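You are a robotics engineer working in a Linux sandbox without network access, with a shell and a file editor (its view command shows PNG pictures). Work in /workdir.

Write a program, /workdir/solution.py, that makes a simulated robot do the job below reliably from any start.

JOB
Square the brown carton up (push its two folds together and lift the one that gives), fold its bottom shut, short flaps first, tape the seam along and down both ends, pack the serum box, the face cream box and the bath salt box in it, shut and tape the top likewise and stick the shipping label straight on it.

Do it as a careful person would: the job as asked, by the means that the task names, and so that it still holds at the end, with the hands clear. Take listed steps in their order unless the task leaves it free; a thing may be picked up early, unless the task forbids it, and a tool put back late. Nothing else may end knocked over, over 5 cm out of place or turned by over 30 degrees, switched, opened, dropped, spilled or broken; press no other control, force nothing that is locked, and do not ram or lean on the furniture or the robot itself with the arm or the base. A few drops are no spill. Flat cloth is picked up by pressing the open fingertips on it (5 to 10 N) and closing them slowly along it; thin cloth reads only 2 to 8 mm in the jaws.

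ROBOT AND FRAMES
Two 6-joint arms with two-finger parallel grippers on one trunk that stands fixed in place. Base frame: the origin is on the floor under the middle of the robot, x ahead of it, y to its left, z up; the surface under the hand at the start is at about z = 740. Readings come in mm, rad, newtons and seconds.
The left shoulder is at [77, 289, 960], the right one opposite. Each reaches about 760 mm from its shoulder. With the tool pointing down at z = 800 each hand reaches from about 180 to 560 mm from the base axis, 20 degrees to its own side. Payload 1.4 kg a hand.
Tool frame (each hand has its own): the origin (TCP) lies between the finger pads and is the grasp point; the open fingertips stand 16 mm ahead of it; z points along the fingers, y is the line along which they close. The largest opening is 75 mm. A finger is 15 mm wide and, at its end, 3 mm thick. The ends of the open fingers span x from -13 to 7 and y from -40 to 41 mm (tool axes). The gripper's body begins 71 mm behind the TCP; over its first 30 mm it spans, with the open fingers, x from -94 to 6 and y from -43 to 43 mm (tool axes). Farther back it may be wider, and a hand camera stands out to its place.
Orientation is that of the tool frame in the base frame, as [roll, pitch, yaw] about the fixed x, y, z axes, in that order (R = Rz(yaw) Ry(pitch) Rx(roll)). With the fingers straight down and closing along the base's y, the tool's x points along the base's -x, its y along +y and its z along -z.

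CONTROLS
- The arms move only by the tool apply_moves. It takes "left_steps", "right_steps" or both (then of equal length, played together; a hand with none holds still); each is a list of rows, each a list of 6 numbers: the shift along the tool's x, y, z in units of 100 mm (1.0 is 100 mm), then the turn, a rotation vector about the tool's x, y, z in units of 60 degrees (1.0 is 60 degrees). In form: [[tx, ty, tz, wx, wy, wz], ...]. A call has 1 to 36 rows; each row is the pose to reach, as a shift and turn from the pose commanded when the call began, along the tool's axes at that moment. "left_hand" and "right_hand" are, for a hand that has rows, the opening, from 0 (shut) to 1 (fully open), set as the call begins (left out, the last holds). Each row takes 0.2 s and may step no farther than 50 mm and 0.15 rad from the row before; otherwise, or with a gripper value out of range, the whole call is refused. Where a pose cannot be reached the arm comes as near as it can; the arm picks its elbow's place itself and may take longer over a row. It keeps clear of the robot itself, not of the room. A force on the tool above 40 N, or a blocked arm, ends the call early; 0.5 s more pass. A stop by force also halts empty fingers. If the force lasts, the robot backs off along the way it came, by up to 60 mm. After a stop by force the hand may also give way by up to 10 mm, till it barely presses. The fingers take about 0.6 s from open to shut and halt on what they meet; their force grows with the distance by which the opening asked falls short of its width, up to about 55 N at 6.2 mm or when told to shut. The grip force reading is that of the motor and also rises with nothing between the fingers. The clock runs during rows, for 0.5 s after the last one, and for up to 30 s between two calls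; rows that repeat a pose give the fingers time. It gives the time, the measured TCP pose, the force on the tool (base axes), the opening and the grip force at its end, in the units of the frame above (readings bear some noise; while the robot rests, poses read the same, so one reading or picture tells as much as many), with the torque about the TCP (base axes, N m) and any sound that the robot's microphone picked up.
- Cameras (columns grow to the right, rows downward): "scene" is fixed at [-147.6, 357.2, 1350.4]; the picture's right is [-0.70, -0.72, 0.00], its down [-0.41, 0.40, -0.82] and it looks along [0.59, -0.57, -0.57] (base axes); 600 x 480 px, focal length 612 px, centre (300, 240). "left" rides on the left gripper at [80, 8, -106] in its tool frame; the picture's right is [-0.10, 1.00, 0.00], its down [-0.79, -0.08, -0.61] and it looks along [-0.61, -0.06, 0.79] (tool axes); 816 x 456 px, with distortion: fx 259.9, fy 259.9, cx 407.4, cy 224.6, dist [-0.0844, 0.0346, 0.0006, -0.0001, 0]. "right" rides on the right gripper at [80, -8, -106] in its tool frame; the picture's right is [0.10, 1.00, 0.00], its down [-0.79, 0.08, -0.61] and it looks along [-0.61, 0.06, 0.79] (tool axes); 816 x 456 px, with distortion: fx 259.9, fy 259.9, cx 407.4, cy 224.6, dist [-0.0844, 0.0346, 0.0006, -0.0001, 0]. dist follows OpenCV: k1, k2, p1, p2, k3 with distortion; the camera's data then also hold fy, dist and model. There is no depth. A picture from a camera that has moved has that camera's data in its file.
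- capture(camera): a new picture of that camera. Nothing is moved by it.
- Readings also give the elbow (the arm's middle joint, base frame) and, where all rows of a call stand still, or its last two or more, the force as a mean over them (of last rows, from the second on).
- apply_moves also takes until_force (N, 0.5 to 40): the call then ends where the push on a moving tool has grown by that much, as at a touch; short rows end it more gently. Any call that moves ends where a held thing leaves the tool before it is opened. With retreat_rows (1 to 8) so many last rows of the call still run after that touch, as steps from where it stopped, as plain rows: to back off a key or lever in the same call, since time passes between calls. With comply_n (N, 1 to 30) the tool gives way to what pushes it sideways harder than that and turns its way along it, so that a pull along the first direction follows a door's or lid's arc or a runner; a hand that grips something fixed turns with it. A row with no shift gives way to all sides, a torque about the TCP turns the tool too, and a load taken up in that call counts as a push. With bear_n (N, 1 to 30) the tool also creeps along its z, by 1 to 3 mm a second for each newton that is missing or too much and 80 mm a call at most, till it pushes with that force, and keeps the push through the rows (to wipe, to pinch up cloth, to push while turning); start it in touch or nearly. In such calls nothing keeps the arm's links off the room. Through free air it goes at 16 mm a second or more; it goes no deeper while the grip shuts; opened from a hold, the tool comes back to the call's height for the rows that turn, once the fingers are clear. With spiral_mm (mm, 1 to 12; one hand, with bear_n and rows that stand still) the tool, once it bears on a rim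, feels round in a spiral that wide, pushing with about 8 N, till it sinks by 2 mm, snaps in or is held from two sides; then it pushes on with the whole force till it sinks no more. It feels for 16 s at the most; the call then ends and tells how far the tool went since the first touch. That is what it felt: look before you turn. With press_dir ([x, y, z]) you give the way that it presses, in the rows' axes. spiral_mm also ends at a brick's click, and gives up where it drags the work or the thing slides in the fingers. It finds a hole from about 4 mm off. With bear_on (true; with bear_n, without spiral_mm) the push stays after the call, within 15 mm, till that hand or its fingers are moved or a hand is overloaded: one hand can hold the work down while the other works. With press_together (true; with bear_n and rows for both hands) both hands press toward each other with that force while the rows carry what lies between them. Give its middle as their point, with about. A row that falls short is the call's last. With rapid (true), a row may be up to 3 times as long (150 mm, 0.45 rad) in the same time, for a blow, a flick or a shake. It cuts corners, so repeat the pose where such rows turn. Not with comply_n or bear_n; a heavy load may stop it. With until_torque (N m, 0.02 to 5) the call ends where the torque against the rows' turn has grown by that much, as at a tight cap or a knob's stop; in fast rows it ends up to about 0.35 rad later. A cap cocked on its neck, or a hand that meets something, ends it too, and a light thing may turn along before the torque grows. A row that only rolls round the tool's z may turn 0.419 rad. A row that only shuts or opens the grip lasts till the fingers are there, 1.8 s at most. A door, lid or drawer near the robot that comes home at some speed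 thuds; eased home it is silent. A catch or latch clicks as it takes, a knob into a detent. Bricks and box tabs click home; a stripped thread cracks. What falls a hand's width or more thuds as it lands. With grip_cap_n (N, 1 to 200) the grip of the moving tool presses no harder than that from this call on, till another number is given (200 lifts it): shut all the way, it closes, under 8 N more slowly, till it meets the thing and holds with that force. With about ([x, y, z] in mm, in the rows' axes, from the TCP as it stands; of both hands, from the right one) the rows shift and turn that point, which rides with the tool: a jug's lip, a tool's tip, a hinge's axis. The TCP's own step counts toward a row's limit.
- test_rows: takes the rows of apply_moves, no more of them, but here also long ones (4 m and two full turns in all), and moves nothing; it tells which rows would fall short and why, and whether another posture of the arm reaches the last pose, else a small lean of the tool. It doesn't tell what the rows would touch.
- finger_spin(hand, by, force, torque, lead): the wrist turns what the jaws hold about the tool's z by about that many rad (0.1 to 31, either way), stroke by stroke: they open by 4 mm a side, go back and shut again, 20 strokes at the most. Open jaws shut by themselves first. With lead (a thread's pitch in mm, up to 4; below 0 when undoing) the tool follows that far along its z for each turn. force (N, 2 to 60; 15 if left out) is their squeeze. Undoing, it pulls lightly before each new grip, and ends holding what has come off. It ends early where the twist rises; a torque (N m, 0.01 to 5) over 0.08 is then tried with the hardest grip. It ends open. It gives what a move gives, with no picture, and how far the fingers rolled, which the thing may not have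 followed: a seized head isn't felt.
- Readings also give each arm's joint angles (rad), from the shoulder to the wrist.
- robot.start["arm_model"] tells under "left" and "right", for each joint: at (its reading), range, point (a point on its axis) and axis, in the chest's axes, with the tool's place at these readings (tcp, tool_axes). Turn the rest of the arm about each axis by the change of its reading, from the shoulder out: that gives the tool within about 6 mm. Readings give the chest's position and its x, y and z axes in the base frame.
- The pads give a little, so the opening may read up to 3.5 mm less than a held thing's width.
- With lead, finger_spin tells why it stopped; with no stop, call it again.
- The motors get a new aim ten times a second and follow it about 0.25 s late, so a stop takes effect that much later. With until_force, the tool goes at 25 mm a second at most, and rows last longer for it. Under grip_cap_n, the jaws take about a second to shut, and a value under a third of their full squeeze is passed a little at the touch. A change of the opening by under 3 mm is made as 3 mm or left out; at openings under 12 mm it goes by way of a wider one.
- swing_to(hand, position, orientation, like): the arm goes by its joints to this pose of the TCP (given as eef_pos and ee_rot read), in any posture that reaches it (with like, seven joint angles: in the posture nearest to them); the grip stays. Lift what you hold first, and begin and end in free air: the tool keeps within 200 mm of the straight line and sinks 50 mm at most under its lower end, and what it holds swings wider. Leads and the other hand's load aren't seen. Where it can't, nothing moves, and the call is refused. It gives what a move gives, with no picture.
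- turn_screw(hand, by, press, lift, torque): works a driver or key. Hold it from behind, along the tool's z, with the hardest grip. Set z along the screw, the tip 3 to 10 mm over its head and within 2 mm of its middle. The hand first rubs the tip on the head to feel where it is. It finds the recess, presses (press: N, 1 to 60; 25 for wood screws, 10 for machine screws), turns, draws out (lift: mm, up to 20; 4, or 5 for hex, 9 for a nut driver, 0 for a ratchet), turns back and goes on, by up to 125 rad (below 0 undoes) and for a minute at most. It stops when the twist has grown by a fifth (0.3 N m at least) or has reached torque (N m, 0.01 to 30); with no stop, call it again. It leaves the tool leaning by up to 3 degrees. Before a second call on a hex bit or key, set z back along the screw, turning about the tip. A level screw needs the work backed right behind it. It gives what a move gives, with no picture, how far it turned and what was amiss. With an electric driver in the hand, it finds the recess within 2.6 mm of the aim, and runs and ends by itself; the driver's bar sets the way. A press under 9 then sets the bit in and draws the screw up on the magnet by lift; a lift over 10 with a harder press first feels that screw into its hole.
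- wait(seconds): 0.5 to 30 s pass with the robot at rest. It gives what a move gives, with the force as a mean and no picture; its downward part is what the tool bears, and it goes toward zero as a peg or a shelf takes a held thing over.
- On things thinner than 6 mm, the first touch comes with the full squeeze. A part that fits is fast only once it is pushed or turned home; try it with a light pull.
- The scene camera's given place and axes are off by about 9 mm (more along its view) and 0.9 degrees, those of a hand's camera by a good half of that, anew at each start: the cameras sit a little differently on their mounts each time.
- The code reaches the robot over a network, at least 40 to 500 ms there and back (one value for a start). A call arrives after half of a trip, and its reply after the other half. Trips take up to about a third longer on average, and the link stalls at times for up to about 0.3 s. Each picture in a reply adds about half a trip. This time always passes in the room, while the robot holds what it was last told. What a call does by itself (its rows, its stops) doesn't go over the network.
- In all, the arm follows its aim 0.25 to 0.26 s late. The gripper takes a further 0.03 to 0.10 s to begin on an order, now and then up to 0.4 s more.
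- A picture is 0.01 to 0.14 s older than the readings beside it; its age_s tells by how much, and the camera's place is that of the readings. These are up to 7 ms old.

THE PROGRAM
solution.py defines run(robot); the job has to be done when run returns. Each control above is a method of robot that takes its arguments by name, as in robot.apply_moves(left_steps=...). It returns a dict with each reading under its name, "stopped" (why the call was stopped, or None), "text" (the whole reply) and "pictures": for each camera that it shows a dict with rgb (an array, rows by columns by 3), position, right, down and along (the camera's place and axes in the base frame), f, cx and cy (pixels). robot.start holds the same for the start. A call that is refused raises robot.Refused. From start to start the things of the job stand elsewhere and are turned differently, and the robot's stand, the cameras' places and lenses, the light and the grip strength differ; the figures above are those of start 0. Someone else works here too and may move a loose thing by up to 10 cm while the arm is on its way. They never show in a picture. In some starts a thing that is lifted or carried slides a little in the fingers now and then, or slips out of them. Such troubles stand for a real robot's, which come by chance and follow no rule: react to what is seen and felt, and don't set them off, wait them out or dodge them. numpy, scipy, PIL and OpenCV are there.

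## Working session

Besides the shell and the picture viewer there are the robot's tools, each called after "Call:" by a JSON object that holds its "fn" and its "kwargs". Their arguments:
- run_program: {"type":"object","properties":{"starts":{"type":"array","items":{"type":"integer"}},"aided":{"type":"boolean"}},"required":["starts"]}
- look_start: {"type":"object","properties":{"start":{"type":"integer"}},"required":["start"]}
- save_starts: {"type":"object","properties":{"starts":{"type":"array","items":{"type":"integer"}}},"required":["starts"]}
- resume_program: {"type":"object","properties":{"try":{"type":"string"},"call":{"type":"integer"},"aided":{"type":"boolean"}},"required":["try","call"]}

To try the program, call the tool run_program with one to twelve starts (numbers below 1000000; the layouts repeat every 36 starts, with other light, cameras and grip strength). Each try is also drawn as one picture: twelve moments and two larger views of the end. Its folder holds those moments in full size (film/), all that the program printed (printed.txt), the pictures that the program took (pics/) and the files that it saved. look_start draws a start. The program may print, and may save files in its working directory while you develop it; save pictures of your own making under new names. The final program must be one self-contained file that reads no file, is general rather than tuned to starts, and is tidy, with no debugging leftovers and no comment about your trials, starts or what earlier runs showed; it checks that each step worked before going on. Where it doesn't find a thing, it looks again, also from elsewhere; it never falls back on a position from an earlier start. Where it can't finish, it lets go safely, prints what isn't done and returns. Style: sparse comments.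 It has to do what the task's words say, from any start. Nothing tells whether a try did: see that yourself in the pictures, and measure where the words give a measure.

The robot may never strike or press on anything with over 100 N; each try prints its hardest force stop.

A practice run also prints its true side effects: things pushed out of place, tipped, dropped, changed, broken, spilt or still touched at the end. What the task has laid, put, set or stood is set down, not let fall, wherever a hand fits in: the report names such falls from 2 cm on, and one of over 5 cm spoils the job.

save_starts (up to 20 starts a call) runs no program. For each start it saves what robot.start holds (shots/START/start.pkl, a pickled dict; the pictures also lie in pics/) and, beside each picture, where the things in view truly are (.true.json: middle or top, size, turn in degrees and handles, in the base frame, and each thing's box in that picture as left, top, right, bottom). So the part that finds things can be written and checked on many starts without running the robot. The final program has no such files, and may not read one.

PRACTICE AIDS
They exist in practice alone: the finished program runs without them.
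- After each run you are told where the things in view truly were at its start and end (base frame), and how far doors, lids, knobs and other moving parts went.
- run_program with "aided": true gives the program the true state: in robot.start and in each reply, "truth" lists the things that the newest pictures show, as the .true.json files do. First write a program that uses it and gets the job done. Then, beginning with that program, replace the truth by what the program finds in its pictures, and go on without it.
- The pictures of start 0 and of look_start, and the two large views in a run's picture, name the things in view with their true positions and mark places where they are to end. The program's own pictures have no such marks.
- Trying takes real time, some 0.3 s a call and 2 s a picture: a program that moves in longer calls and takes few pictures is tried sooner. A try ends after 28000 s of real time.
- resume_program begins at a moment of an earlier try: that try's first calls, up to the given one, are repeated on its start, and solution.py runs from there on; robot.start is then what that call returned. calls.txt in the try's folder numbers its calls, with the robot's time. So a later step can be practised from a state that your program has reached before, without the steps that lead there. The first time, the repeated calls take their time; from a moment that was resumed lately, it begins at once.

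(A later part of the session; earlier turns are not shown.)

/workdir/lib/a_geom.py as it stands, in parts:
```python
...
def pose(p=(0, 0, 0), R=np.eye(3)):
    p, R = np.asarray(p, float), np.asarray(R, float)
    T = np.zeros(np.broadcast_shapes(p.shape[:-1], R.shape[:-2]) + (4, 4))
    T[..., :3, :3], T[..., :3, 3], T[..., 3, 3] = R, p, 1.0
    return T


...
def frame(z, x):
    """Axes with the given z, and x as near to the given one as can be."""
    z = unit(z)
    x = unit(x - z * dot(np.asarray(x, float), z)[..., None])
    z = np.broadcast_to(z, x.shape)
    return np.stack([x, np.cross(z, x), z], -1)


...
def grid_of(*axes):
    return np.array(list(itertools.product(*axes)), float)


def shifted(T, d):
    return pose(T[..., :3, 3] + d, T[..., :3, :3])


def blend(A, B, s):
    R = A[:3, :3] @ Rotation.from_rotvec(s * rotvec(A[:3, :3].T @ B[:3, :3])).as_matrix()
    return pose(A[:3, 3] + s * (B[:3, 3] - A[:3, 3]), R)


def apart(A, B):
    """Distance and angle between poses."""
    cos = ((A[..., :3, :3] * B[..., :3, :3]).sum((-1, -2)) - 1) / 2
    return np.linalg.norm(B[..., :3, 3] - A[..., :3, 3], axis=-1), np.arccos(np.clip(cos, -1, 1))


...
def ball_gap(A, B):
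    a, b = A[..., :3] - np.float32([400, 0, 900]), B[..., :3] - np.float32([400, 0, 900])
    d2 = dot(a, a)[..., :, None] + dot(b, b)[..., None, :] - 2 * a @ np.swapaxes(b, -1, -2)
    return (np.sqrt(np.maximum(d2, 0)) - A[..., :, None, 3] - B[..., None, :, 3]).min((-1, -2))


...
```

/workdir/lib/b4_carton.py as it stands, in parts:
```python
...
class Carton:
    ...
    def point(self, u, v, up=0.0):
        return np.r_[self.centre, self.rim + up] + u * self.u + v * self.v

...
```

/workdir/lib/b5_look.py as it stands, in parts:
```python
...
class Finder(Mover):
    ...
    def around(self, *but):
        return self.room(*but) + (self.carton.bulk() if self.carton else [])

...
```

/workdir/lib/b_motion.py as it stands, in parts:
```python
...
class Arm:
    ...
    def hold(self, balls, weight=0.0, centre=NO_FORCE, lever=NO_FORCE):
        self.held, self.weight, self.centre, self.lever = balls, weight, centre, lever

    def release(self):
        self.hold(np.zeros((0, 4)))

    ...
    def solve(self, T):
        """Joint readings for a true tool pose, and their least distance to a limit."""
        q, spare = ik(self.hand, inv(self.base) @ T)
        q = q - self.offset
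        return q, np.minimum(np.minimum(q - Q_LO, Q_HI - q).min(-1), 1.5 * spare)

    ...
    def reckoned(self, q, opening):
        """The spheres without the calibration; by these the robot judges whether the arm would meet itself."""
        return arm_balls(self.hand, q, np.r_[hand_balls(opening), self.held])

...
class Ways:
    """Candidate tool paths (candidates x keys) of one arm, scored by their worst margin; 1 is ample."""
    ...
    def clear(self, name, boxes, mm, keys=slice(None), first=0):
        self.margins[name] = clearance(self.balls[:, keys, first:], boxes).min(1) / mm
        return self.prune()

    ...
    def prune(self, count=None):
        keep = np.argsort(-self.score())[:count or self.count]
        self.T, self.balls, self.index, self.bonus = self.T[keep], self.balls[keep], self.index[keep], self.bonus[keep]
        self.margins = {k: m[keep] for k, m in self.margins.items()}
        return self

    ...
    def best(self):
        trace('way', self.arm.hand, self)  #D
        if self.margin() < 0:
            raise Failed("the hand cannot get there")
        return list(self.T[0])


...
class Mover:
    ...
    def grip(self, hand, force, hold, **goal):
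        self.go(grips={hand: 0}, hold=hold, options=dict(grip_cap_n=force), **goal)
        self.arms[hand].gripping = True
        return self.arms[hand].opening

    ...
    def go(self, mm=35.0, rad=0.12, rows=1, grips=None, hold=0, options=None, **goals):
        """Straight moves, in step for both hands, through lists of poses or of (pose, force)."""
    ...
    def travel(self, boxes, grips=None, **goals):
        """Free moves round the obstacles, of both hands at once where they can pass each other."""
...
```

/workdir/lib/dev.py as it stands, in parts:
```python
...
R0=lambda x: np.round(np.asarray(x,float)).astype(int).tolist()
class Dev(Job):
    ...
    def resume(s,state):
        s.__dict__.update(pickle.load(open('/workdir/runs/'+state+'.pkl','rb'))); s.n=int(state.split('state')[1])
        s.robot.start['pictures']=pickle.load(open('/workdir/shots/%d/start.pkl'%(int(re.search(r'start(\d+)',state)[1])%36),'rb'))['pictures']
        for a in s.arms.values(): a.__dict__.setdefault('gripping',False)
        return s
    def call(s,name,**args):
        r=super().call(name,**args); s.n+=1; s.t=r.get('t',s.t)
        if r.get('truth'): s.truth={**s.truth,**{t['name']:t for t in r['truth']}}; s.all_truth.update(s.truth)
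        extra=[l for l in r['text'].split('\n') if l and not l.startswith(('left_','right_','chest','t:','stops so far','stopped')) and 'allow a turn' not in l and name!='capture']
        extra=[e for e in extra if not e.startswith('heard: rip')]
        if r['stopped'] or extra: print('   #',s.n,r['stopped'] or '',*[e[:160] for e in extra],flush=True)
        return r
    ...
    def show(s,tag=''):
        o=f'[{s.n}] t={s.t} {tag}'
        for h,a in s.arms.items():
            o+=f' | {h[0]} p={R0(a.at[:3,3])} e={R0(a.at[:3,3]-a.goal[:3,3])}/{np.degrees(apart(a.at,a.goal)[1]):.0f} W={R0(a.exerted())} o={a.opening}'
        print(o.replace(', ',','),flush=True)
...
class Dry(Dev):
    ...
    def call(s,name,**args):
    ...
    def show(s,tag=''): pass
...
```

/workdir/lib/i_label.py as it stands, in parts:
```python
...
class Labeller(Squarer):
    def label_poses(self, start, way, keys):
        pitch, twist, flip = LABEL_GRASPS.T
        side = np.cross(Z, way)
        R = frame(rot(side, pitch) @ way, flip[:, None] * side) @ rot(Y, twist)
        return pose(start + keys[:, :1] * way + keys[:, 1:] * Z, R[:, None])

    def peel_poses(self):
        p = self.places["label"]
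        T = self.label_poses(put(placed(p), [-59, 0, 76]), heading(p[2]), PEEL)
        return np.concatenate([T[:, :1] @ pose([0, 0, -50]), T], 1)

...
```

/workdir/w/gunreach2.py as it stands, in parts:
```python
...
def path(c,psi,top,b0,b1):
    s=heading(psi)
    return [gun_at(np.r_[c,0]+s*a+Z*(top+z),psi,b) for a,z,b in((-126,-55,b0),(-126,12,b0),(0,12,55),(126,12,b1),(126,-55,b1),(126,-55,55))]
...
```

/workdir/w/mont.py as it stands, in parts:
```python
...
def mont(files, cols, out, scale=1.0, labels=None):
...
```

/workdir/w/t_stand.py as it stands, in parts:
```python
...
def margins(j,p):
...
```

```bash
cd /workdir; cat runs/096_start65/printed.txt | cut -c1-420 | sed 's/, /,/g' | head -12; cat > solution.py <<'EOF'
import numpy as np
def run(robot):
    print(robot.start['text'][:900])
    T={}
    for cam in ('scene','right'):
        r=robot.capture(camera=cam); T.update({t['name']:t for t in r.get('truth',[])})
    print({k[13:]:(np.round(t['centre']).tolist(),t.get('now')) for k,t in T.items() if k.startswith('brown carton')})
EOF
```

```text
[46.  0.  1.  0.]
[72] t=172.0 at | l p=[297,379,980] e=[-3,-1,0]/0 W=[0,0,0] o=0.0 | r p=[301,-265,893] e=[-2,-1,-2]/1 W=[1,0,0] o=46.5
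    {'': ([425,-264,742],None),'back bottom flap': ([336,-257,895],0.0),'back wall': ([425,-259,895],88.0),'right bottom flap': ([338,-372,819],-0.0),'left bottom flap': ([342,-148,819],-0.0),'front bottom flap': ([336,-263,742],1.0),'right wall': ([423,-373,819],92.0),'left wall': ([427,-150,819],92.0),'back top flap': ([514,-261,895],0.0),'right top flap': ([508,-375,819],-0.0
[74] t=175.5 gripped | l p=[297,379,980] e=[-3,-1,0]/0 W=[0,0,0] o=0.0 | r p=[328,-265,948] e=[16,-1,22]/5 W=[-2,-1,-2] o=3.9
    {'': ([422,-263,752],None),'back bottom flap': ([363,-255,934],-28.4),'back wall': ([444,-255,904],87.1),'right bottom flap': ([349,-371,840],-0.0),'left bottom flap': ([349,-148,840],-0.0),'front bottom flap': ([334,-263,765],1.0),'right wall': ([433,-371,828],92.9),'left wall': ([433,-147,828],92.9),'back top flap': ([532,-255,892],0.0),'left top flap': ([517,-148,816],1.3
[76] t=179.1 key | l p=[297,379,980] e=[-3,-1,0]/0 W=[0,0,0] o=0.0 | r p=[484,-274,1041] e=[2,-1,0]/0 W=[0,0,2] o=3.0
    {'': ([486,-267,840],None),'back bottom flap': ([513,-263,1022],-10.9),'back wall': ([578,-258,963],89.5),'right bottom flap': ([473,-379,953],-0.0),'left bottom flap': ([456,-156,953],-0.0),'front bottom flap': ([416,-272,895],1.0),'right wall': ([541,-374,902],90.5),'left wall': ([524,-151,901],90.5),'back top flap': ([649,-253,909],0.0),'right top flap': ([608,-369,850],-
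[78] t=181.2 key | l p=[297,379,980] e=[-3,-1,0]/0 W=[0,0,0] o=0.0 | r p=[422,-295,1052] e=[0,0,0]/0 W=[0,0,2] o=3.0
    {'': ([421,-294,849],None),'back bottom flap': ([451,-276,1029],-10.6),'back wall': ([508,-248,968],89.6),'right bottom flap': ([457,-400,963],-0.0),'left bottom flap': ([355,-201,962],-0.0),'front bottom flap': ([361,-324,906],1.0),'right wall': ([515,-370,909],90.4),'left wall': ([414,-171,908],90.4),'back top flap': ([569,-217,911],0.0),'right top flap': ([574,-341,855],-
[80] t=183.0 key | l p=[297,380,980] e=[-3,0,0]/0 W=[0,0,0] o=0.0 | r p=[416,-282,1047] e=[0,0,0]/0 W=[0,0,2] o=3.0
    {'': ([393,-303,848],None),'back bottom flap': ([438,-263,1021],-10.6),'back wall': ([479,-227,951],89.7),'right bottom flap': ([466,-387,962],-0.0),'left bottom flap': ([320,-217,963],-0.0),'front bottom flap': ([348,-341,915],1.0),'right wall': ([509,-350,899],90.3),'left wall': ([363,-180,900],90.3),'back top flap': ([524,-189,885],0.0),'right top flap': ([552,-313,836],-
[82] t=184.9 key | l p=[297,380,980] e=[-3,0,0]/0 W=[0,0,0] o=0.0 | r p=[464,-219,1031] e=[5,5,12]/3 W=[0,0,-2] o=3.0
```

Call:
{"fn": "resume_program", "kwargs": {"try": "095_start65", "call": 74, "aided": true}}

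```text
start 65: the program crashed; ended at 183 s after 2 calls; force stops 0; side effects: carton back bottom is still touched; picture: runs/097_start65/film.png
truly, at the start (base frame, mm): brown carton middle [424.0, -235.0, 742.0], turned -103.0 degrees; serum box middle [252.0, 80.0, 759.0], turned -102.0 degrees; brown carton inside top [381.0, -225.0, 818.0], turned -103.0 degrees; face cream box middle [345.0, 141.0, 760.0], turned -85.0 degrees; bath salt box middle [397.0, 18.0, 756.0], turned -70.0 degrees; shipping label middle [500.0, 3.0, 815.0], turned -75.0 degrees; brown carton left bottom flap middle [350.0, -181.0, 748.0], turned to 0.0 degrees (shut 90.0, open 0.0); brown carton front bottom flap middle [338.0, -215.0, 742.0], turned to 0.0 degrees (shut 90.0, open 0.0); brown carton left wall middle [432.0, -200.0, 748.0], turned to 2.0 degrees (shut 90.0, open 0.0); brown carton back bottom flap middle [304.0, -361.0, 751.0], turned to 0.0 degrees (shut 90.0, open 0.0); brown carton right bottom flap middle [300.0, -396.0, 744.0], turned to -0.0 degrees (shut 90.0, open 0.0); brown carton back wall middle [390.0, -381.0, 751.0], turned to 178.0 degrees (shut 90.0, open 0.0); brown carton left top flap middle [515.0, -220.0, 748.0], turned to 0.0 degrees (shut 90.0, open 0.0); brown carton front top flap middle [511.0, -255.0, 742.0], turned to 0.0 degrees (shut 90.0, open 0.0); brown carton right wall middle [382.0, -415.0, 744.0], turned to 2.0 degrees (shut 90.0, open 0.0); face oil bottle middle [600.0, 505.0, 777.0], turned -90.0 degrees
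truly, at the end (base frame, mm): brown carton middle [414.0, -275.0, 866.0], turned -45.0 degrees; serum box middle [252.0, 80.0, 759.0], turned -102.0 degrees; brown carton inside top [468.0, -221.0, 911.0], turned -45.0 degrees; face cream box middle [345.0, 141.0, 760.0], turned -85.0 degrees; bath salt box middle [397.0, 18.0, 756.0], turned -70.0 degrees; shipping label middle [500.0, 4.0, 815.0], turned -76.0 degrees; brown carton back bottom flap middle [515.0, -170.0, 955.0], turned to 11.4 degrees (shut 90.0, open 0.0); brown carton back wall middle [521.0, -165.0, 866.0], turned to 88.9 degrees (shut 90.0, open 0.0); brown carton right bottom flap middle [546.0, -299.0, 951.0], turned to -0.0 degrees (shut 90.0, open 0.0); brown carton left bottom flap middle [388.0, -141.0, 951.0], turned to -0.0 degrees (shut 90.0, open 0.0); brown carton front bottom flap middle [415.0, -275.0, 955.0], turned to 1.0 degrees (shut 90.0, open 0.0); brown carton right wall middle [547.0, -299.0, 866.0], turned to 91.1 degrees (shut 90.0, open 0.0); brown carton left wall middle [388.0, -141.0, 866.0], turned to 91.1 degrees (shut 90.0, open 0.0); brown carton back top flap middle [521.0, -165.0, 778.0], turned to 0.4 degrees (shut 90.0, open 0.0); brown carton right top flap middle [546.0, -299.0, 782.0], turned to -0.0 degrees (shut 90.0, open 0.0); brown carton left top flap middle [389.0, -142.0, 782.0], turned to 1.3 degrees (shut 90.0, open 0.0)
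truly, parts that move: brown carton left bottom flap turns from 90 (shut) to 0 (open) degrees: 0 at the start, 0 to 0 on the way, -0 at the end; brown carton front bottom flap turns from 90 (shut) to 0 (open) degrees: 0 at the start, 0 to 1 on the way, 1 at the end; brown carton left wall turns from 90 (shut) to 0 (open) degrees: 2 at the start, 2 to 92.8 on the way, 91.1 at the end; brown carton back bottom flap turns from 90 (shut) to 0 (open) degrees: 0 at the start, -19.7 to 11.4 on the way, 11.4 at the end; brown carton right bottom flap turns from 90 (shut) to 0 (open) degrees: -0 at the start, -0 to -0 on the way, -0 at the end; brown carton back wall turns from 90 (shut) to 0 (open) degrees: 178 at the start, 87.2 to 178 on the way, 88.9 at the end; brown carton left top flap turns from 90 (shut) to 0 (open) degrees: 0 at the start, 0 to 1.3 on the way, 1.3 at the end; brown carton front top flap turns from 90 (shut) to 0 (open) degrees: 0 at the start, 0 to 5.5 on the way, 5.5 at the end
t: 182.9
left_eef_pos: [308.3, 382.8, 980.7]
left_ee_rot: [3.126, 0.218, 3.077]
left_contact_force: [0.2, -0.5, -0.4]
left_wrist_torque: [-0.04, -0.04, -0.02]
left_opening: 0.0
left_gripper_force: 34.6
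left_joint angles: [-0.304, -0.077, 0.0, 1.881, 1.129, 1.508, -0.358]
left_elbow: [59.9, 299.9, 1223.0]
right_eef_pos: [515.2, -175.6, 983.9]
right_ee_rot: [2.91, 0.033, 2.358]
right_contact_force: [-3.3, 0.1, 2.5]
right_wrist_torque: [0.0, 0.07, 0.04]
right_opening: 3.0
right_gripper_force: 30.2
right_joint angles: [0.152, 0.766, 0.0, 0.766, 1.401, 1.461, 0.944]
right_elbow: [261.1, -269.1, 1150.3]
right joints allow a turn about the tool's z of: [1.047, -0.524]
chest position: [0.1, 0.1, 960.0]
chest axes: [[1.0, 0.0, 0.0001], [0.0, 1.0, 0.0], [-0.0001, 0.0, 1.0]]
Traceback (most recent call last):
  File "solution.py", line 7, in run
    print({k[13:]:(np.round(t['centre']).tolist(),t.get('now')) for k,t in T.items() if k.startswith('brown carton')})
                            ~^^^^^^^^^^
KeyError: 'centre'
```

```bash
cd /workdir; grep -A3 -B1 "cannot get" runs/095_start35/log.txt | head -12; echo; grep -n "" runs/095_start51/log.txt | sed -n '/packing the boxes/,$p' | cut -c1-200 | sed 's/, /,/g' | head -60; echo; sed -n '/sticking the label/,$p' runs/095_start46/log.txt | cut -c1-220 | sed 's/, /,/g'
```

```text
    way left l:reac2.3,trun14.5,room1.3,pick-0.8
    RETRY the hand cannot get there
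    way left l:reac3.8,trun16.2,othe8.4,room1.9
    way right r:reac3.1,trun16.2,othe1.7,room1.7
[55] spot bath salt box 130 [503, 29, 86] err [-1, 0, 2] [0.72, 36.0, 1.23]
    way left l:reac2.4,trun14.1,room1.3,pick-0.9
    RETRY the hand cannot get there
    way left l:reac3.7,trun16.2,othe8.4,room1.9
    way right r:reac3.1,trun16.2,othe1.7,room1.7
[61] spot bath salt box 130 [502, 30, 86] err [-2, 0, 2] [0.7, 36.0, 1.21]
    way right r:reac1.5,trun8.3,room1.2,pick-1.0
    RETRY the hand cannot get there

127:[206] t=518.5 real=1875 cpu=92    ===== packing the boxes
128:    pair 69 l:reac1.7,trun16.2,cart1.9,flap2.3,room4.3 r:reac1.3,trun9.6,cart3.2,flap3.8,room4.8
129:[210] confirm [-1,1,0] 0.63 90 true [-4,4,0]
130:[214] t=540.9 led | l p=[500,-134,893] e=[-1,-1,-1]/0 W=[0,1,0] o=2.7 | r p=[416,-296,894] e=[0,0,0]/0 W=[0,0,0] o=2.7
131:    way left l:reac1.6,trun16.2,othe4.6,room5.7
132:    way right r:reac1.8,trun7.4,othe3.3,room2.3
133:[219] t=548.1 track Carton [476,-232,-45,-2,-1,-2,-13,-14] err [1,-2,0,0,-1,-2,-1,-2] 0.66 136 1
134:    pair 179 l:reac2.1,trun15.8,slop1.3,cart3.0,room5.1 r:reac1.6,trun16.2,cart1.4,flap1.0,room4.3
135:[222] confirm [-2,1,1] 0.66 80 true [-1,2,0]
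136:[225] t=564.6 spread | l p=[394,-139,914] e=[0,-1,4]/1 W=[0,0,-1] o=0.0 | r p=[562,-317,889] e=[1,0,-1]/0 W=[0,0,0] o=2.7
137:    way left l:reac1.9,trun10.0,othe2.1,room5.7
138:    way right r:reac1.5,trun7.1,othe2.4,room4.8
139:[230] t=573.3 track Carton [477,-232,-46,-2,-13,-15,-13,-13] err [1,-1,0,0,1,-5,-1,-1] 0.56 143 1
140:    pack bath salt box r:reac-2.7,trun12.6,room1.3,into1.0 r:reac1.1,trun16.2,cart0.4
141:    way left l:reac1.4,trun16.0,room1.3,pick1.3
142:    restow bath salt box left [409.0,-40.0,60.0]
143:[232] spot bath salt box 50 [424,164,31] err [-3,1,1] [0.72,18.0,0.88]
144:[234] t=586.2 grip | l p=[435,170,763] e=[-2,-2,-6]/0 W=[0,1,3] o=49.1 | r p=[302,-381,978] e=[2,-1,-2]/0 W=[0,0,1] o=0.0
145:[238] t=592.6 down | l p=[410,-26,763] e=[-6,1,-6]/1 W=[0,1,0] o=49.1 | r p=[303,-382,979] e=[3,-2,-1]/0 W=[0,0,1] o=0.0
146:    pack bath salt box r:reac1.5,trun15.3,room1.2,into1.2 r:reac1.5,trun16.2,cart0.4
147:[242] spot bath salt box 50 [404,-41,58] err [-1,-5,-1] [0.79,19.0,0.97]
148:[244] t=604.6 grip | l p=[298,381,981] e=[-2,1,1]/0 W=[0,0,-1] o=72.2 | r p=[408,-37,766] e=[1,0,-3]/0 W=[0,0,1] o=49.1
149:[248] t=614.7 down | l p=[298,380,981] e=[-2,0,1]/0 W=[0,0,-1] o=72.2 | r p=[501,-212,781] e=[-5,-2,-3]/1 W=[1,0,-2] o=49.1
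150:    way left l:reac1.9,trun10.1,othe2.1,room5.7
151:    way right r:reac1.9,trun1.5,othe2.1,room4.5
152:[253] t=625.1 track Carton [477,-232,-46,-3,-13,-10,-11,-14] err [0,-1,0,0,1,0,0,-2] 0.58 160 1
153:    pack face cream box r:reac-5.7,trun16.2,room0.3,into-1.8 r:reac0.3,trun16.2,cart-1.0
154:    way left l:reac1.8,trun12.7,room2.1,pick2.2
155:    restow face cream box left [384.0,-15.0,240.0]
156:[255] spot face cream box 50 [506,156,-18] err [-52,14,-13] [0.4,21.0,0.13]
157:    way left l:reac3.8,trun16.2,othe6.9,room2.2
158:    way right r:reac1.6,trun5.9,othe1.0,room2.2
159:    RETRY no free way for the arm
160:    way left l:reac3.8,trun16.2,othe6.9,room2.2
161:    way right r:reac1.6,trun5.9,othe1.0,room2.2
162:packing the boxes failed: no free way for the arm
163:[260] t=643.3 real=2325 cpu=102    ===== letting go
164:[263] t=649.5 real=2341 cpu=102    ===== setting the box down
165:[263] t=649.5 real=2341 cpu=102    ===== laying the tape gun down
166:[263] t=649.5 real=2341 cpu=102    ===== putting the tape gun back
167:    way right r:reac1.6,trun16.2,room5.1
168:[265] spot gun 50 [403,-679,21] err [4,-2,1] [0.59,46.0,0.38]
169:[267] t=657.0 gun gripped | l p=[299,377,978] e=[-1,-3,-2]/0 W=[0,0,1] o=14.0 | r p=[359,-714,761] e=[1,1,-1]/0 W=[0,0,0] o=21.8
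170:[274] spot gun 50 [581,-620,-7] err [5,-2,2] [0.52,47.0,0.39]
171:[274] t=667.2 real=2411 cpu=103    ===== clearing the hands
172:not done: packing the boxes,folding its top shut,taping its top,sticking the label on

[394] t=893.7 real=3616 cpu=126    ===== sticking the label on
    way left l:reac2.2,trun6.1,room4.8,thin5.8
[396] spot label 50 [606,136,13] err [-2,4,0] [0.98,18.0,1.0]
[398] t=902.2 label pinched | l p=[554,118,828] e=[3,-2,11]/2 W=[1,0,-2] o=0.4 | r p=[298,-379,980] e=[-2,1,0]/0 W=[0,0,0] o=0.0
[402] t=912.6 label down | l p=[478,-168,867] e=[1,0,2]/1 W=[0,0,0] o=0.4 | r p=[298,-379,980] e=[-2,1,0]/0 W=[0,0,0] o=0.0
    way left l:reac1.8,trun13.4,othe1.6,room4.2
    way right r:reac1.3,trun11.8,othe1.3,room3.4
    label on carton [-23.7,68.3] -0.1 0.4 0.5
    way right r:reac2.1,trun16.2,slop2.6,room4.2
[411] t=937.7 real=3815 cpu=127    ===== setting the box down
[411] t=937.7 real=3815 cpu=127    ===== laying the tape gun down
[411] t=937.7 real=3815 cpu=127    ===== putting the tape gun back
    way right r:reac2.0,trun16.2,room5.6
[413] spot gun 50 [350,-629,24] err [7,1,0] [0.76,38.0,0.76]
[415] t=944.6 gun gripped | l p=[299,380,978] e=[-1,0,-2]/0 W=[0,0,2] o=0.0 | r p=[304,-668,762] e=[-3,-1,0]/0 W=[0,0,0] o=21.8
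[422] spot gun 50 [498,-558,11] err [6,-3,0] [0.72,45.0,0.75]
[422] t=952.8 real=3903 cpu=128    ===== clearing the hands
done
```

View /workdir/runs/095_start46/film.png

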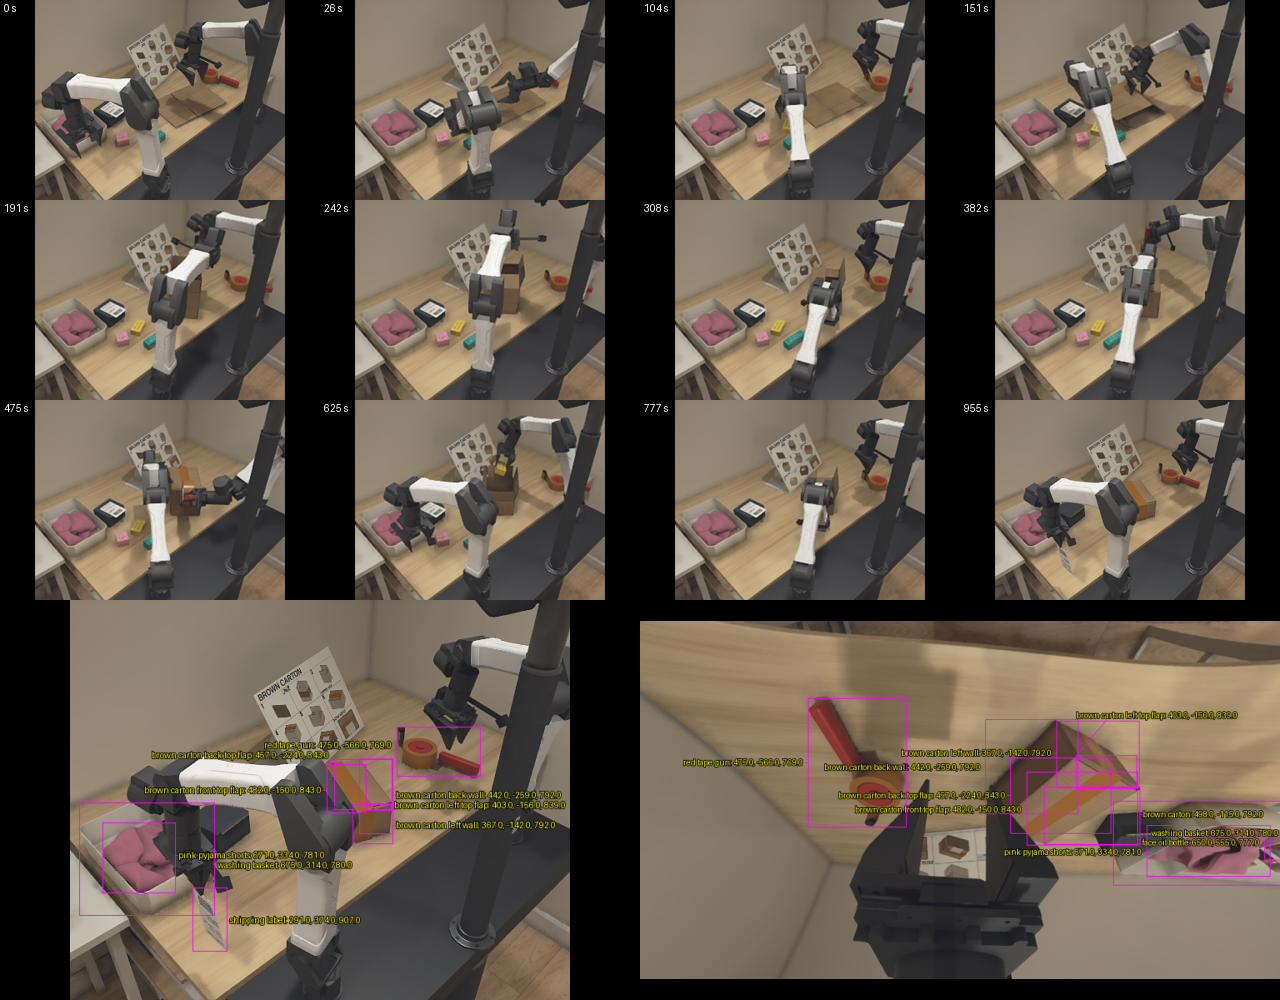

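```bash
cd /workdir; for d in runs/09[345]_*; do echo -n "$(basename $d) "; grep -hE "spot label 50|label pinched|label down|label on carton" $d/log.txt | sed 's/| r p.*//; s/, /,/g; s/\[[0-9]*\] //; s/t=[0-9.]* //; s/label //g; s/| l //' | tr '\n' ' ' | cut -c1-260; echo; done; ls runs/095_start46/pics | tail -8
```

```text
093_start23 spot 50 [527,-2,19] err [-1,0,-2] [0.77,20.0,1.0] pinched p=[474,-23,829] e=[2,-1,12]/3 W=[1,-1,-3] o=0.4  down p=[460,-166,867] e=[-1,-1,2]/1 W=[1,-1,-1] o=0.4      on carton [2.5,38.1] -0.4 0.7 1.2 

093_start3 spot 50 [620,39,-24] err [1,1,0] [0.69,18.0,1.0] pinched p=[570,62,829] e=[3,0,12]/3 W=[2,-1,-2] o=0.4  down p=[467,-168,866] e=[0,0,1]/1 W=[0,0,0] o=0.4      on carton [-1.5,38.6] 0.2 0.6 1.3 

093_start30 spot 50 [578,183,-20] err [-4,0,0] [0.98,20.0,1.0] pinched p=[532,204,828] e=[5,1,11]/3 W=[1,0,-2] o=0.4  down p=[464,-167,867] e=[0,0,2]/1 W=[0,0,0] o=0.4      on carton [-0.0,34.8] 0.7 0.8 1.2 

093_start4 
093_start42 
093_start49 spot 50 [567,42,21] err [1,5,1] [0.95,20.0,1.0] pinched p=[514,19,828] e=[3,0,11]/2 W=[2,-1,-2] o=0.4  down p=[469,-168,868] e=[-1,-1,3]/1 W=[1,-1,-1] o=0.4      on carton [-0.2,38.6] 0.1 0.5 1.3 

093_start52 spot 50 [676,65,-8] err [-1,4,0] [0.87,18.0,1.0] pinched p=[621,67,829] e=[3,-2,12]/2 W=[2,-1,-2] o=0.4  down p=[468,-144,867] e=[-1,-1,2]/0 W=[1,0,0] o=0.4      on carton [0.7,38.9] -0.4 0.8 1.3 

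093_start58 spot 50 [626,170,7] err [-5,5,1] [0.92,18.0,1.0] pinched p=[576,157,827] e=[3,-1,10]/3 W=[1,0,-3] o=0.1  down p=[478,-162,868] e=[-1,-2,3]/0 W=[1,0,-1] o=0.1      on carton [1.6,39.1] -0.9 0.6 1.3 

093_start63 
093_start7 spot 50 [651,38,30] err [5,-3,2] [0.71,20.0,1.0] pinched p=[597,10,831] e=[3,-1,14]/2 W=[1,0,-3] o=0.3  down p=[466,-173,868] e=[0,-1,3]/1 W=[0,0,0] o=0.0      on carton [5.2,36.1] -0.1 0.5 1.2 

093_start8 spot 50 [630,180,-15] err [4,1,0] [0.67,20.0,1.0] pinched p=[572,197,828] e=[3,2,11]/2 W=[4,-1,-3] o=0.4  down p=[476,-149,867] e=[-3,-2,2]/0 W=[0,0,-1] o=0.4      on carton [1.2,28.7] 0.1 0.7 1.3 

093_start9 spot 50 [607,139,35] err [2,1,0] [0.69,20.0,1.0] pinched p=[562,104,831] e=[4,-1,14]/2 W=[1,0,-2] o=0.2  down p=[473,-168,868] e=[-1,0,3]/0 W=[2,-1,-1] o=0.2      on carton [4.6,40.1] -0.1 0.5 1.0 

094_start10 spot 50 [604,133,12] err [-3,2,0] [0.94,18.0,1.0] pinched p=[554,118,829] e=[4,-1,12]/2 W=[1,0,-3] o=0.1  down p=[478,-163,865] e=[-1,0,0]/0 W=[0,0,0] o=0.1      on carton [-0.6,39.6] -1.3 0.8 1.3 

094_start12 spot 50 [669,69,11] err [-2,-2,0] [0.97,19.0,1.0] pinched p=[614,60,829] e=[2,-1,12]/2 W=[1,0,-2] o=0.3  down p=[465,-170,865] e=[0,1,0]/0 W=[0,0,0] o=0.3      on carton [2.0,39.4] -0.5 0.5 1.2 

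094_start15 
094_start18 spot 50 [643,149,18] err [1,3,0] [0.75,18.0,1.0] pinched p=[590,129,829] e=[2,-1,12]/2 W=[1,0,-2] o=0.1  down p=[479,-172,867] e=[0,-2,2]/1 W=[-1,1,0] o=0.1      on carton [2.4,37.0] -1.6 0.7 1.3 

094_start19 spot 50 [534,128,1] err [1,4,0] [0.7,20.0,1.0] pinched p=[482,120,828] e=[5,-3,11]/2 W=[0,0,-2] o=0.3  down p=[450,-189,866] e=[-2,-2,1]/0 W=[1,0,0] o=0.3      on carton [-8.8,40.5] -0.2 0.5 1.1 

094_start20 spot 50 [619,-21,0] err [-2,7,-1] [0.9,18.0,1.0] pinched p=[563,-31,830] e=[3,-2,13]/3 W=[2,-2,-2] o=0.1  down p=[466,-165,867] e=[0,1,2]/0 W=[0,-1,-1] o=0.1      on carton [1.1,37.5] 0.9 0.9 1.3 

094_start21 spot 50 [619,92,14] err [0,0,0] [0.62,19.0,1.0] pinched p=[566,76,829] e=[4,-1,12]/2 W=[0,0,-3] o=0.3  down p=[480,-174,865] e=[0,-2,0]/1 W=[-1,1,0] o=0.3      on carton [2.2,38.4] -1.1 0.6 1.3 

094_start24 spot 50 [494,125,1] err [1,3,0] [0.75,15.0,1.0] pinched p=[435,122,828] e=[0,2,11]/4 W=[-1,1,-4] o=0.2  down p=[465,-190,880] e=[0,-4,15]/2 W=[1,0,-1] o=0.2      on carton [3.2,31.7] -3.5 0.6 1.0 

094_start25 spot 50 [526,-9,15] err [-2,3,1] [0.94,20.0,1.0] pinched p=[475,-29,829] e=[2,-2,12]/2 W=[1,0,-3] o=0.3  down p=[466,-190,866] e=[-2,0,1]/0 W=[3,-3,-1] o=0.3      on carton [2.4,37.7] -0.6 0.6 1.0 

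094_start26 spot 50 [635,-35,6] err [5,-4,0] [0.82,18.0,1.0] pinched p=[574,-40,830] e=[3,-2,13]/3 W=[2,-2,-2] o=0.3  down p=[463,-168,867] e=[0,0,2]/0 W=[0,0,0] o=0.3      on carton [1.9,34.7] 0.2 0.8 1.3 

094_start28 spot 50 [518,175,-3] err [0,5,1] [0.74,18.0,1.0] pinched p=[462,171,828] e=[3,-3,11]/2 W=[2,0,-3] o=0.3  down p=[467,-190,868] e=[-1,-1,3]/0 W=[1,0,-1] o=0.3      on carton [0.4,38.9] -1.0 0.6 1.2 

094_start29 
095_start31 spot 50 [591,55,-1] err [0,1,0] [0.87,18.0,1.0] pinched p=[536,53,829] e=[3,-3,12]/2 W=[1,0,-2] o=0.2  down p=[461,-173,867] e=[0,-1,2]/0 W=[0,0,0] o=0.2      on carton [0.5,40.6] -0.6 0.7 1.3 

095_start33 spot 50 [682,79,-3] err [3,3,1] [0.72,18.0,1.0] pinched p=[623,78,830] e=[3,-1,13]/2 W=[2,-1,-2] o=0.3  down p=[461,-167,869] e=[-1,-2,4]/0 W=[1,-1,-1] o=0.3      on carton [3.1,35.2] -1.0 0.7 1.3 

095_start34 spot 50 [548,21,-17] err [-2,2,1] [0.89,19.0,1.0] pinched p=[496,33,829] e=[2,-2,12]/2 W=[2,-1,-3] o=0.1  down p=[459,-170,868] e=[0,-2,3]/1 W=[0,0,0] o=0.1      on carton [-3.9,42.0] 0.2 0.7 1.3 

095_start35 
095_start38 spot 50 [574,-23,-19] err [0,4,0] [0.91,20.0,1.0] pinched p=[523,-9,830] e=[4,-2,13]/2 W=[1,-1,-2] o=0.2  down p=[478,-174,868] e=[-1,-1,3]/1 W=[1,0,-1] o=0.2      on carton [0.6,40.4] -1.2 0.5 1.2 

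095_start40 
095_start46 spot 50 [606,136,13] err [-2,4,0] [0.98,18.0,1.0] pinched p=[554,118,828] e=[3,-2,11]/2 W=[1,0,-2] o=0.4  down p=[478,-168,867] e=[1,0,2]/1 W=[0,0,0] o=0.4      on carton [-23.7,68.3] -0.1 0.4 0.5 

095_start5 spot 50 [576,217,17] err [-1,2,1] [0.79,19.0,1.0] pinched p=[525,197,828] e=[4,-2,11]/2 W=[1,0,-3] o=0.3  down p=[480,-164,868] e=[-1,-2,3]/1 W=[1,0,0] o=0.3      on carton [1.0,34.6] -0.5 0.7 1.3 

095_start51 
095_start59 spot 50 [533,-1,21] err [5,0,1] [0.63,20.0,1.0] pinched p=[475,-23,830] e=[2,0,13]/3 W=[2,-1,-4] o=0.3  down p=[462,-169,868] e=[-2,-3,3]/1 W=[0,1,0] o=0.3      on carton [2.8,35.1] -0.9 0.5 1.2 

095_start65 
095_start78 spot 50 [526,-14,1] err [-2,3,0] [0.97,18.0,1.0] pinched p=[473,-19,829] e=[3,-2,12]/2 W=[1,-1,-3] o=0.3  down p=[463,-181,869] e=[0,-1,4]/0 W=[1,-1,0] o=0.3      on carton [0.1,40.4] -0.5 0.8 1.2 

451_left.json
451_left.png
452_right.json
452_right.png
458_right.json
458_right.png
467_right.json
467_right.png
```

```bash
cd /workdir; sed -n 394,411p runs/095_start46/calls.txt | tr '\n' ';'; ls runs/095_start46/state39*.pkl; ls runs/095_start46/pics | tail -14 | grep png; cat w/mont.py; cat > w/x_lab.py <<'EOF'
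import sys; sys.path.insert(0,'/workdir/lib')
from dev import *
STATE='095_start46/state396'
def run(robot):
    j=Dev(robot).resume(STATE); c=j.carton; self=j
    def snap(tag,cam='right'):
        j.show(tag); j.truth={}; j.call('capture',camera=cam)
        print('   ',{k[-12:]:(R0(t['centre']),t.get('yaw')) for k,t in j.truth.items() if k in('brown carton','shipping label')})
    lay = self.label_poses(c.point(0, LABEL_BESIDE), c.u, LAY)
    i=np.argmin(apart(self.peel_poses()[:,0],j.left.goal)[0]+100*apart(self.peel_poses()[:,0],j.left.goal)[1]); print(LABEL_GRASPS[i])
    lay,peel=lay[i],lambda: self.peel_poses()[i]
    self.go(mm=12, hold=1, left=[peel()[0], peel()[1]])
    self.grip("left", 200, 3)
    self.show('label pinched')
    self.go(mm=8, left=list(peel()[2:]))
    self.left.hold(np.array([[x, 0, z, 30.0] for x in (-20, 20) for z in (50, 100)]))
    self.go(left=shifted(self.left.goal, 50 * Z))
    self.travel(self.around(), left=lay[0])
    self.left.release()
    eye=c.point(-20,-150,90); aim=c.point(-20,37,10)
    cams=pose(eye+grid_of((-40,0,40),(-40,0,40),(0,40,80))[:,None]+0*X,np.eye(3))[:,0]
    C=np.concatenate([pose(cams[:,:3,3],frame(aim-cams[:,:3,3],X)@rot(Z,a)@GAZES[0].T) for a in range(0,360,20)])
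    w=Ways(j.right,(C@inv(j.right.mount))[:,None]); w.clear('room',j.around(),30)
    w.margins['other']=(ball_gap(j.right.reckoned(j.right.solve(w.T[:,0])[0],0.),j.left.reckoned(j.left.solve(lay[3])[0],0.))-35)/40
    self.travel(self.around(),right=w.prune().best()[0]); snap('above')
    self.go(mm=8, hold=1, left=list(lay[1:4])); snap('down')
    self.go(grips=dict(left=14), hold=2); snap('open')
    for K in (blend(lay[3],lay[4],.5),lay[4],blend(lay[4],lay[5],.5),lay[5],shifted(lay[5],40*Z)):
        self.go(mm=8,left=K); snap('back')
EOF
cp w/x_lab.py solution.py
```

```text
394 893.9 s capture;395 898.5 s apply_moves;396 898.5 s capture;397 900.6 s apply_moves;398 902.2 s apply_moves;399 906.1 s apply_moves;400 907.2 s apply_moves;401 909.7 s apply_moves;402 912.6 s apply_moves;403 914.0 s apply_moves;404 916.6 s apply_moves;405 921.1 s apply_moves;406 921.2 s capture;407 921.3 s capture;408 928.0 s apply_moves;409 930.9 s apply_moves;410 934.3 s apply_moves;411 937.7 s apply_moves;runs/095_start46/state39.pkl
runs/095_start46/state391.pkl
runs/095_start46/state394.pkl
runs/095_start46/state396.pkl
437_left.png
438_right.png
440_left.png
451_left.png
452_right.png
458_right.png
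467_right.png
import sys, numpy as np, cv2
def mont(files, cols, out, scale=1.0, labels=None):
    ims=[cv2.imread(f) if isinstance(f,str) else f for f in files]
    ims=[cv2.resize(i,None,fx=scale,fy=scale,interpolation=cv2.INTER_AREA if scale<1 else cv2.INTER_CUBIC) for i in ims]
    h=max(i.shape[0] for i in ims); w=max(i.shape[1] for i in ims)
    rows=(len(ims)+cols-1)//cols
    M=np.zeros((rows*h,cols*w,3),np.uint8)
    for k,i in enumerate(ims):
        r,c=divmod(k,cols); M[r*h:r*h+i.shape[0],c*w:c*w+i.shape[1]]=i
        if labels: cv2.putText(M,str(labels[k]),(c*w+4,r*h+18),0,0.6,(0,255,0),2)
    cv2.imwrite(out,M)
if __name__=='__main__':
    out=sys.argv[1]; cols=int(sys.argv[2]); sc=float(sys.argv[3]); fs=sys.argv[4:]
    mont(fs,cols,out,sc,[f.split('/')[-1].split('.')[0] for f in fs])
```

Call:
{"fn": "resume_program", "kwargs": {"try": "095_start46", "call": 396, "aided": true}}

```text
start 46: the program ran to its end; ended at 923 s after 21 calls; force stops 0; side effects: none; picture: runs/098_start46/film.png
truly, at the start (base frame, mm): brown carton middle [453.0, -197.0, 742.0], turned -98.0 degrees; serum box middle [345.0, 73.0, 759.0], turned -90.0 degrees; brown carton inside top [408.0, -191.0, 818.0], turned -98.0 degrees; face cream box middle [453.0, 184.0, 760.0], turned -115.0 degrees; bath salt box middle [443.0, 27.0, 756.0], turned -52.0 degrees; shipping label middle [611.0, 118.0, 815.0], turned -79.0 degrees; brown carton left bottom flap middle [374.0, -150.0, 748.0], turned to 0.0 degrees (shut 90.0, open 0.0); brown carton front bottom flap middle [365.0, -184.0, 742.0], turned to 0.0 degrees (shut 90.0, open 0.0); brown carton back bottom flap middle [343.0, -333.0, 751.0], turned to 0.0 degrees (shut 90.0, open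 0.0); brown carton left wall middle [458.0, -163.0, 748.0], turned to 2.0 degrees (shut 90.0, open 0.0); brown carton back wall middle [431.0, -346.0, 751.0], turned to 178.0 degrees (shut 90.0, open 0.0); brown carton left top flap middle [542.0, -175.0, 748.0], turned to 0.0 degrees (shut 90.0, open 0.0); brown carton front top flap middle [540.0, -210.0, 742.0], turned to 0.0 degrees (shut 90.0, open 0.0); brown carton back top flap middle [519.0, -359.0, 751.0], turned to 0.0 degrees (shut 90.0, open 0.0)
truly, at the end (base frame, mm): brown carton middle [535.0, -186.0, 792.0], turned -48.0 degrees; shipping label middle [512.0, -218.0, 846.0], turned -138.0 degrees; brown carton left top flap middle [432.0, -185.0, 839.0], turned to 90.0 degrees (shut 90.0, open 0.0); brown carton left wall middle [405.0, -158.0, 792.0], turned to 87.4 degrees (shut 90.0, open 0.0); brown carton front top flap middle [507.0, -212.0, 843.0], turned to 90.3 degrees (shut 90.0, open 0.0); brown carton back top flap middle [454.0, -269.0, 843.0], turned to 90.3 degrees (shut 90.0, open 0.0); brown carton right top flap middle [529.0, -296.0, 839.0], turned to 90.9 degrees (shut 90.0, open 0.0); brown carton back wall middle [426.0, -295.0, 792.0], turned to 92.6 degrees (shut 90.0, open 0.0); brown carton front bottom flap middle [507.0, -212.0, 742.0], turned to 90.0 degrees (shut 90.0, open 0.0); brown carton right wall middle [556.0, -323.0, 792.0], turned to 87.4 degrees (shut 90.0, open 0.0); label feeder middle [636.0, 123.0, 777.0], turned -79.0 degrees; carton leaflet middle [810.0, -353.0, 873.0], turned -74.0 degrees; red tape gun middle [324.0, -636.0, 769.0], turned 22.0 degrees
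truly, parts that move: brown carton left bottom flap turns from 90 (shut) to 0 (open) degrees: 0 at the start, 0 to 161.8 on the way, 89.7 at the end; brown carton front bottom flap turns from 90 (shut) to 0 (open) degrees: 0 at the start, -18.3 to 90.4 on the way, 90 at the end; brown carton back bottom flap turns from 90 (shut) to 0 (open) degrees: 0 at the start, -20.5 to 90.4 on the way, 90 at the end; brown carton left wall turns from 90 (shut) to 0 (open) degrees: 2 at the start, 2 to 135 on the way, 87.4 at the end; brown carton back wall turns from 90 (shut) to 0 (open) degrees: 178 at the start, 45 to 178 on the way, 92.6 at the end; brown carton left top flap turns from 90 (shut) to 0 (open) degrees: 0 at the start, -14.7 to 158.2 on the way, 90 at the end; brown carton front top flap turns from 90 (shut) to 0 (open) degrees: 0 at the start, -13.1 to 90.3 on the way, 90.3 at the end; brown carton back top flap turns from 90 (shut) to 0 (open) degrees: 0 at the start, -13.6 to 90.3 on the way, 90.3 at the end
[22.  0.  1.]
[398] t=902.3 label pinched | l p=[554,119,828] e=[3,-1,11]/2 W=[1,0,-2] o=0.4 | r p=[298,-379,980] e=[-2,1,0]/0 W=[0,0,0] o=0.0
    way right r:reac2.4,trun13.1,room4.2,othe1.7
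[402] t=911.6 above | l p=[488,-176,941] e=[0,2,1]/0 W=[1,-1,-1] o=0.4 | r p=[452,-287,985] e=[0,2,-1]/0 W=[-1,0,1] o=0.0
    {'brown carton': ([535, -187, 792], -48.0), 'ipping label': ([517, -223, 909], -138.0)}
[404] t=914.7 down | l p=[477,-168,867] e=[-1,-1,2]/1 W=[1,0,-1] o=0.4 | r p=[453,-287,985] e=[1,2,-1]/0 W=[-1,-1,1] o=0.0
    {'brown carton': ([535, -187, 792], -48.0), 'ipping label': ([514, -219, 855], -138.0)}
[406] t=916.1 open | l p=[476,-169,867] e=[-1,-1,2]/1 W=[1,-1,-1] o=14.0 | r p=[453,-287,985] e=[1,2,-1]/0 W=[-1,-1,1] o=0.0
    {'brown carton': ([535, -187, 792], -48.0), 'ipping label': ([513, -218, 851], -138.0)}
[408] t=917.2 back | l p=[467,-158,862] e=[-1,0,-1]/0 W=[1,0,0] o=14.0 | r p=[453,-287,985] e=[1,2,-1]/0 W=[-1,-1,1] o=0.0
    {'brown carton': ([535, -187, 792], -48.0), 'ipping label': ([512, -218, 846], -138.0)}
[410] t=918.2 back | l p=[457,-148,861] e=[-1,0,0]/0 W=[1,-1,0] o=14.0 | r p=[453,-287,985] e=[1,2,-1]/0 W=[-1,-1,1] o=0.0
    {'brown carton': ([535, -186, 792], -48.0), 'ipping label': ([512, -218, 846], -138.0)}
[412] t=919.5 back | l p=[445,-133,869] e=[-1,1,-4]/1 W=[1,-1,0] o=14.0 | r p=[453,-287,985] e=[1,2,0]/0 W=[-1,0,1] o=0.0
    {'brown carton': ([535, -186, 792], -48.0), 'ipping label': ([512, -218, 846], -138.0)}
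[414] t=920.8 back | l p=[433,-121,881] e=[-1,1,-4]/1 W=[1,-1,0] o=14.0 | r p=[453,-287,985] e=[1,2,0]/0 W=[-1,0,1] o=0.0
    {'brown carton': ([535, -186, 792], -48.0), 'ipping label': ([512, -218, 846], -138.0)}
[416] t=922.5 back | l p=[434,-121,924] e=[0,1,-1]/0 W=[0,0,0] o=14.0 | r p=[453,-287,985] e=[1,2,0]/0 W=[-1,0,1] o=0.0
    {'brown carton': ([535, -186, 792], -48.0), 'ipping label': ([512, -218, 846], -138.0)}
```

```bash
cd /workdir; ls runs/098_start46/pics/*right.png | tail -9; python - <<'EOF'
import glob,cv2,sys
sys.path.insert(0,'w'); from mont import mont
F=sorted(glob.glob('runs/098_start46/pics/*_right.png'))[-8:]
I=[cv2.imread(f)[20:260,230:590] for f in F]
I+=[cv2.resize(cv2.imread('runs/095_start46/pics/'+n),(360,201)) for n in ('451_left.png',)]
mont(I,3,'w/a.png',1.3)
EOF
```

```text
runs/098_start46/pics/449_right.png
runs/098_start46/pics/451_right.png
runs/098_start46/pics/453_right.png
runs/098_start46/pics/455_right.png
runs/098_start46/pics/457_right.png
runs/098_start46/pics/459_right.png
runs/098_start46/pics/461_right.png
runs/098_start46/pics/463_right.png
```

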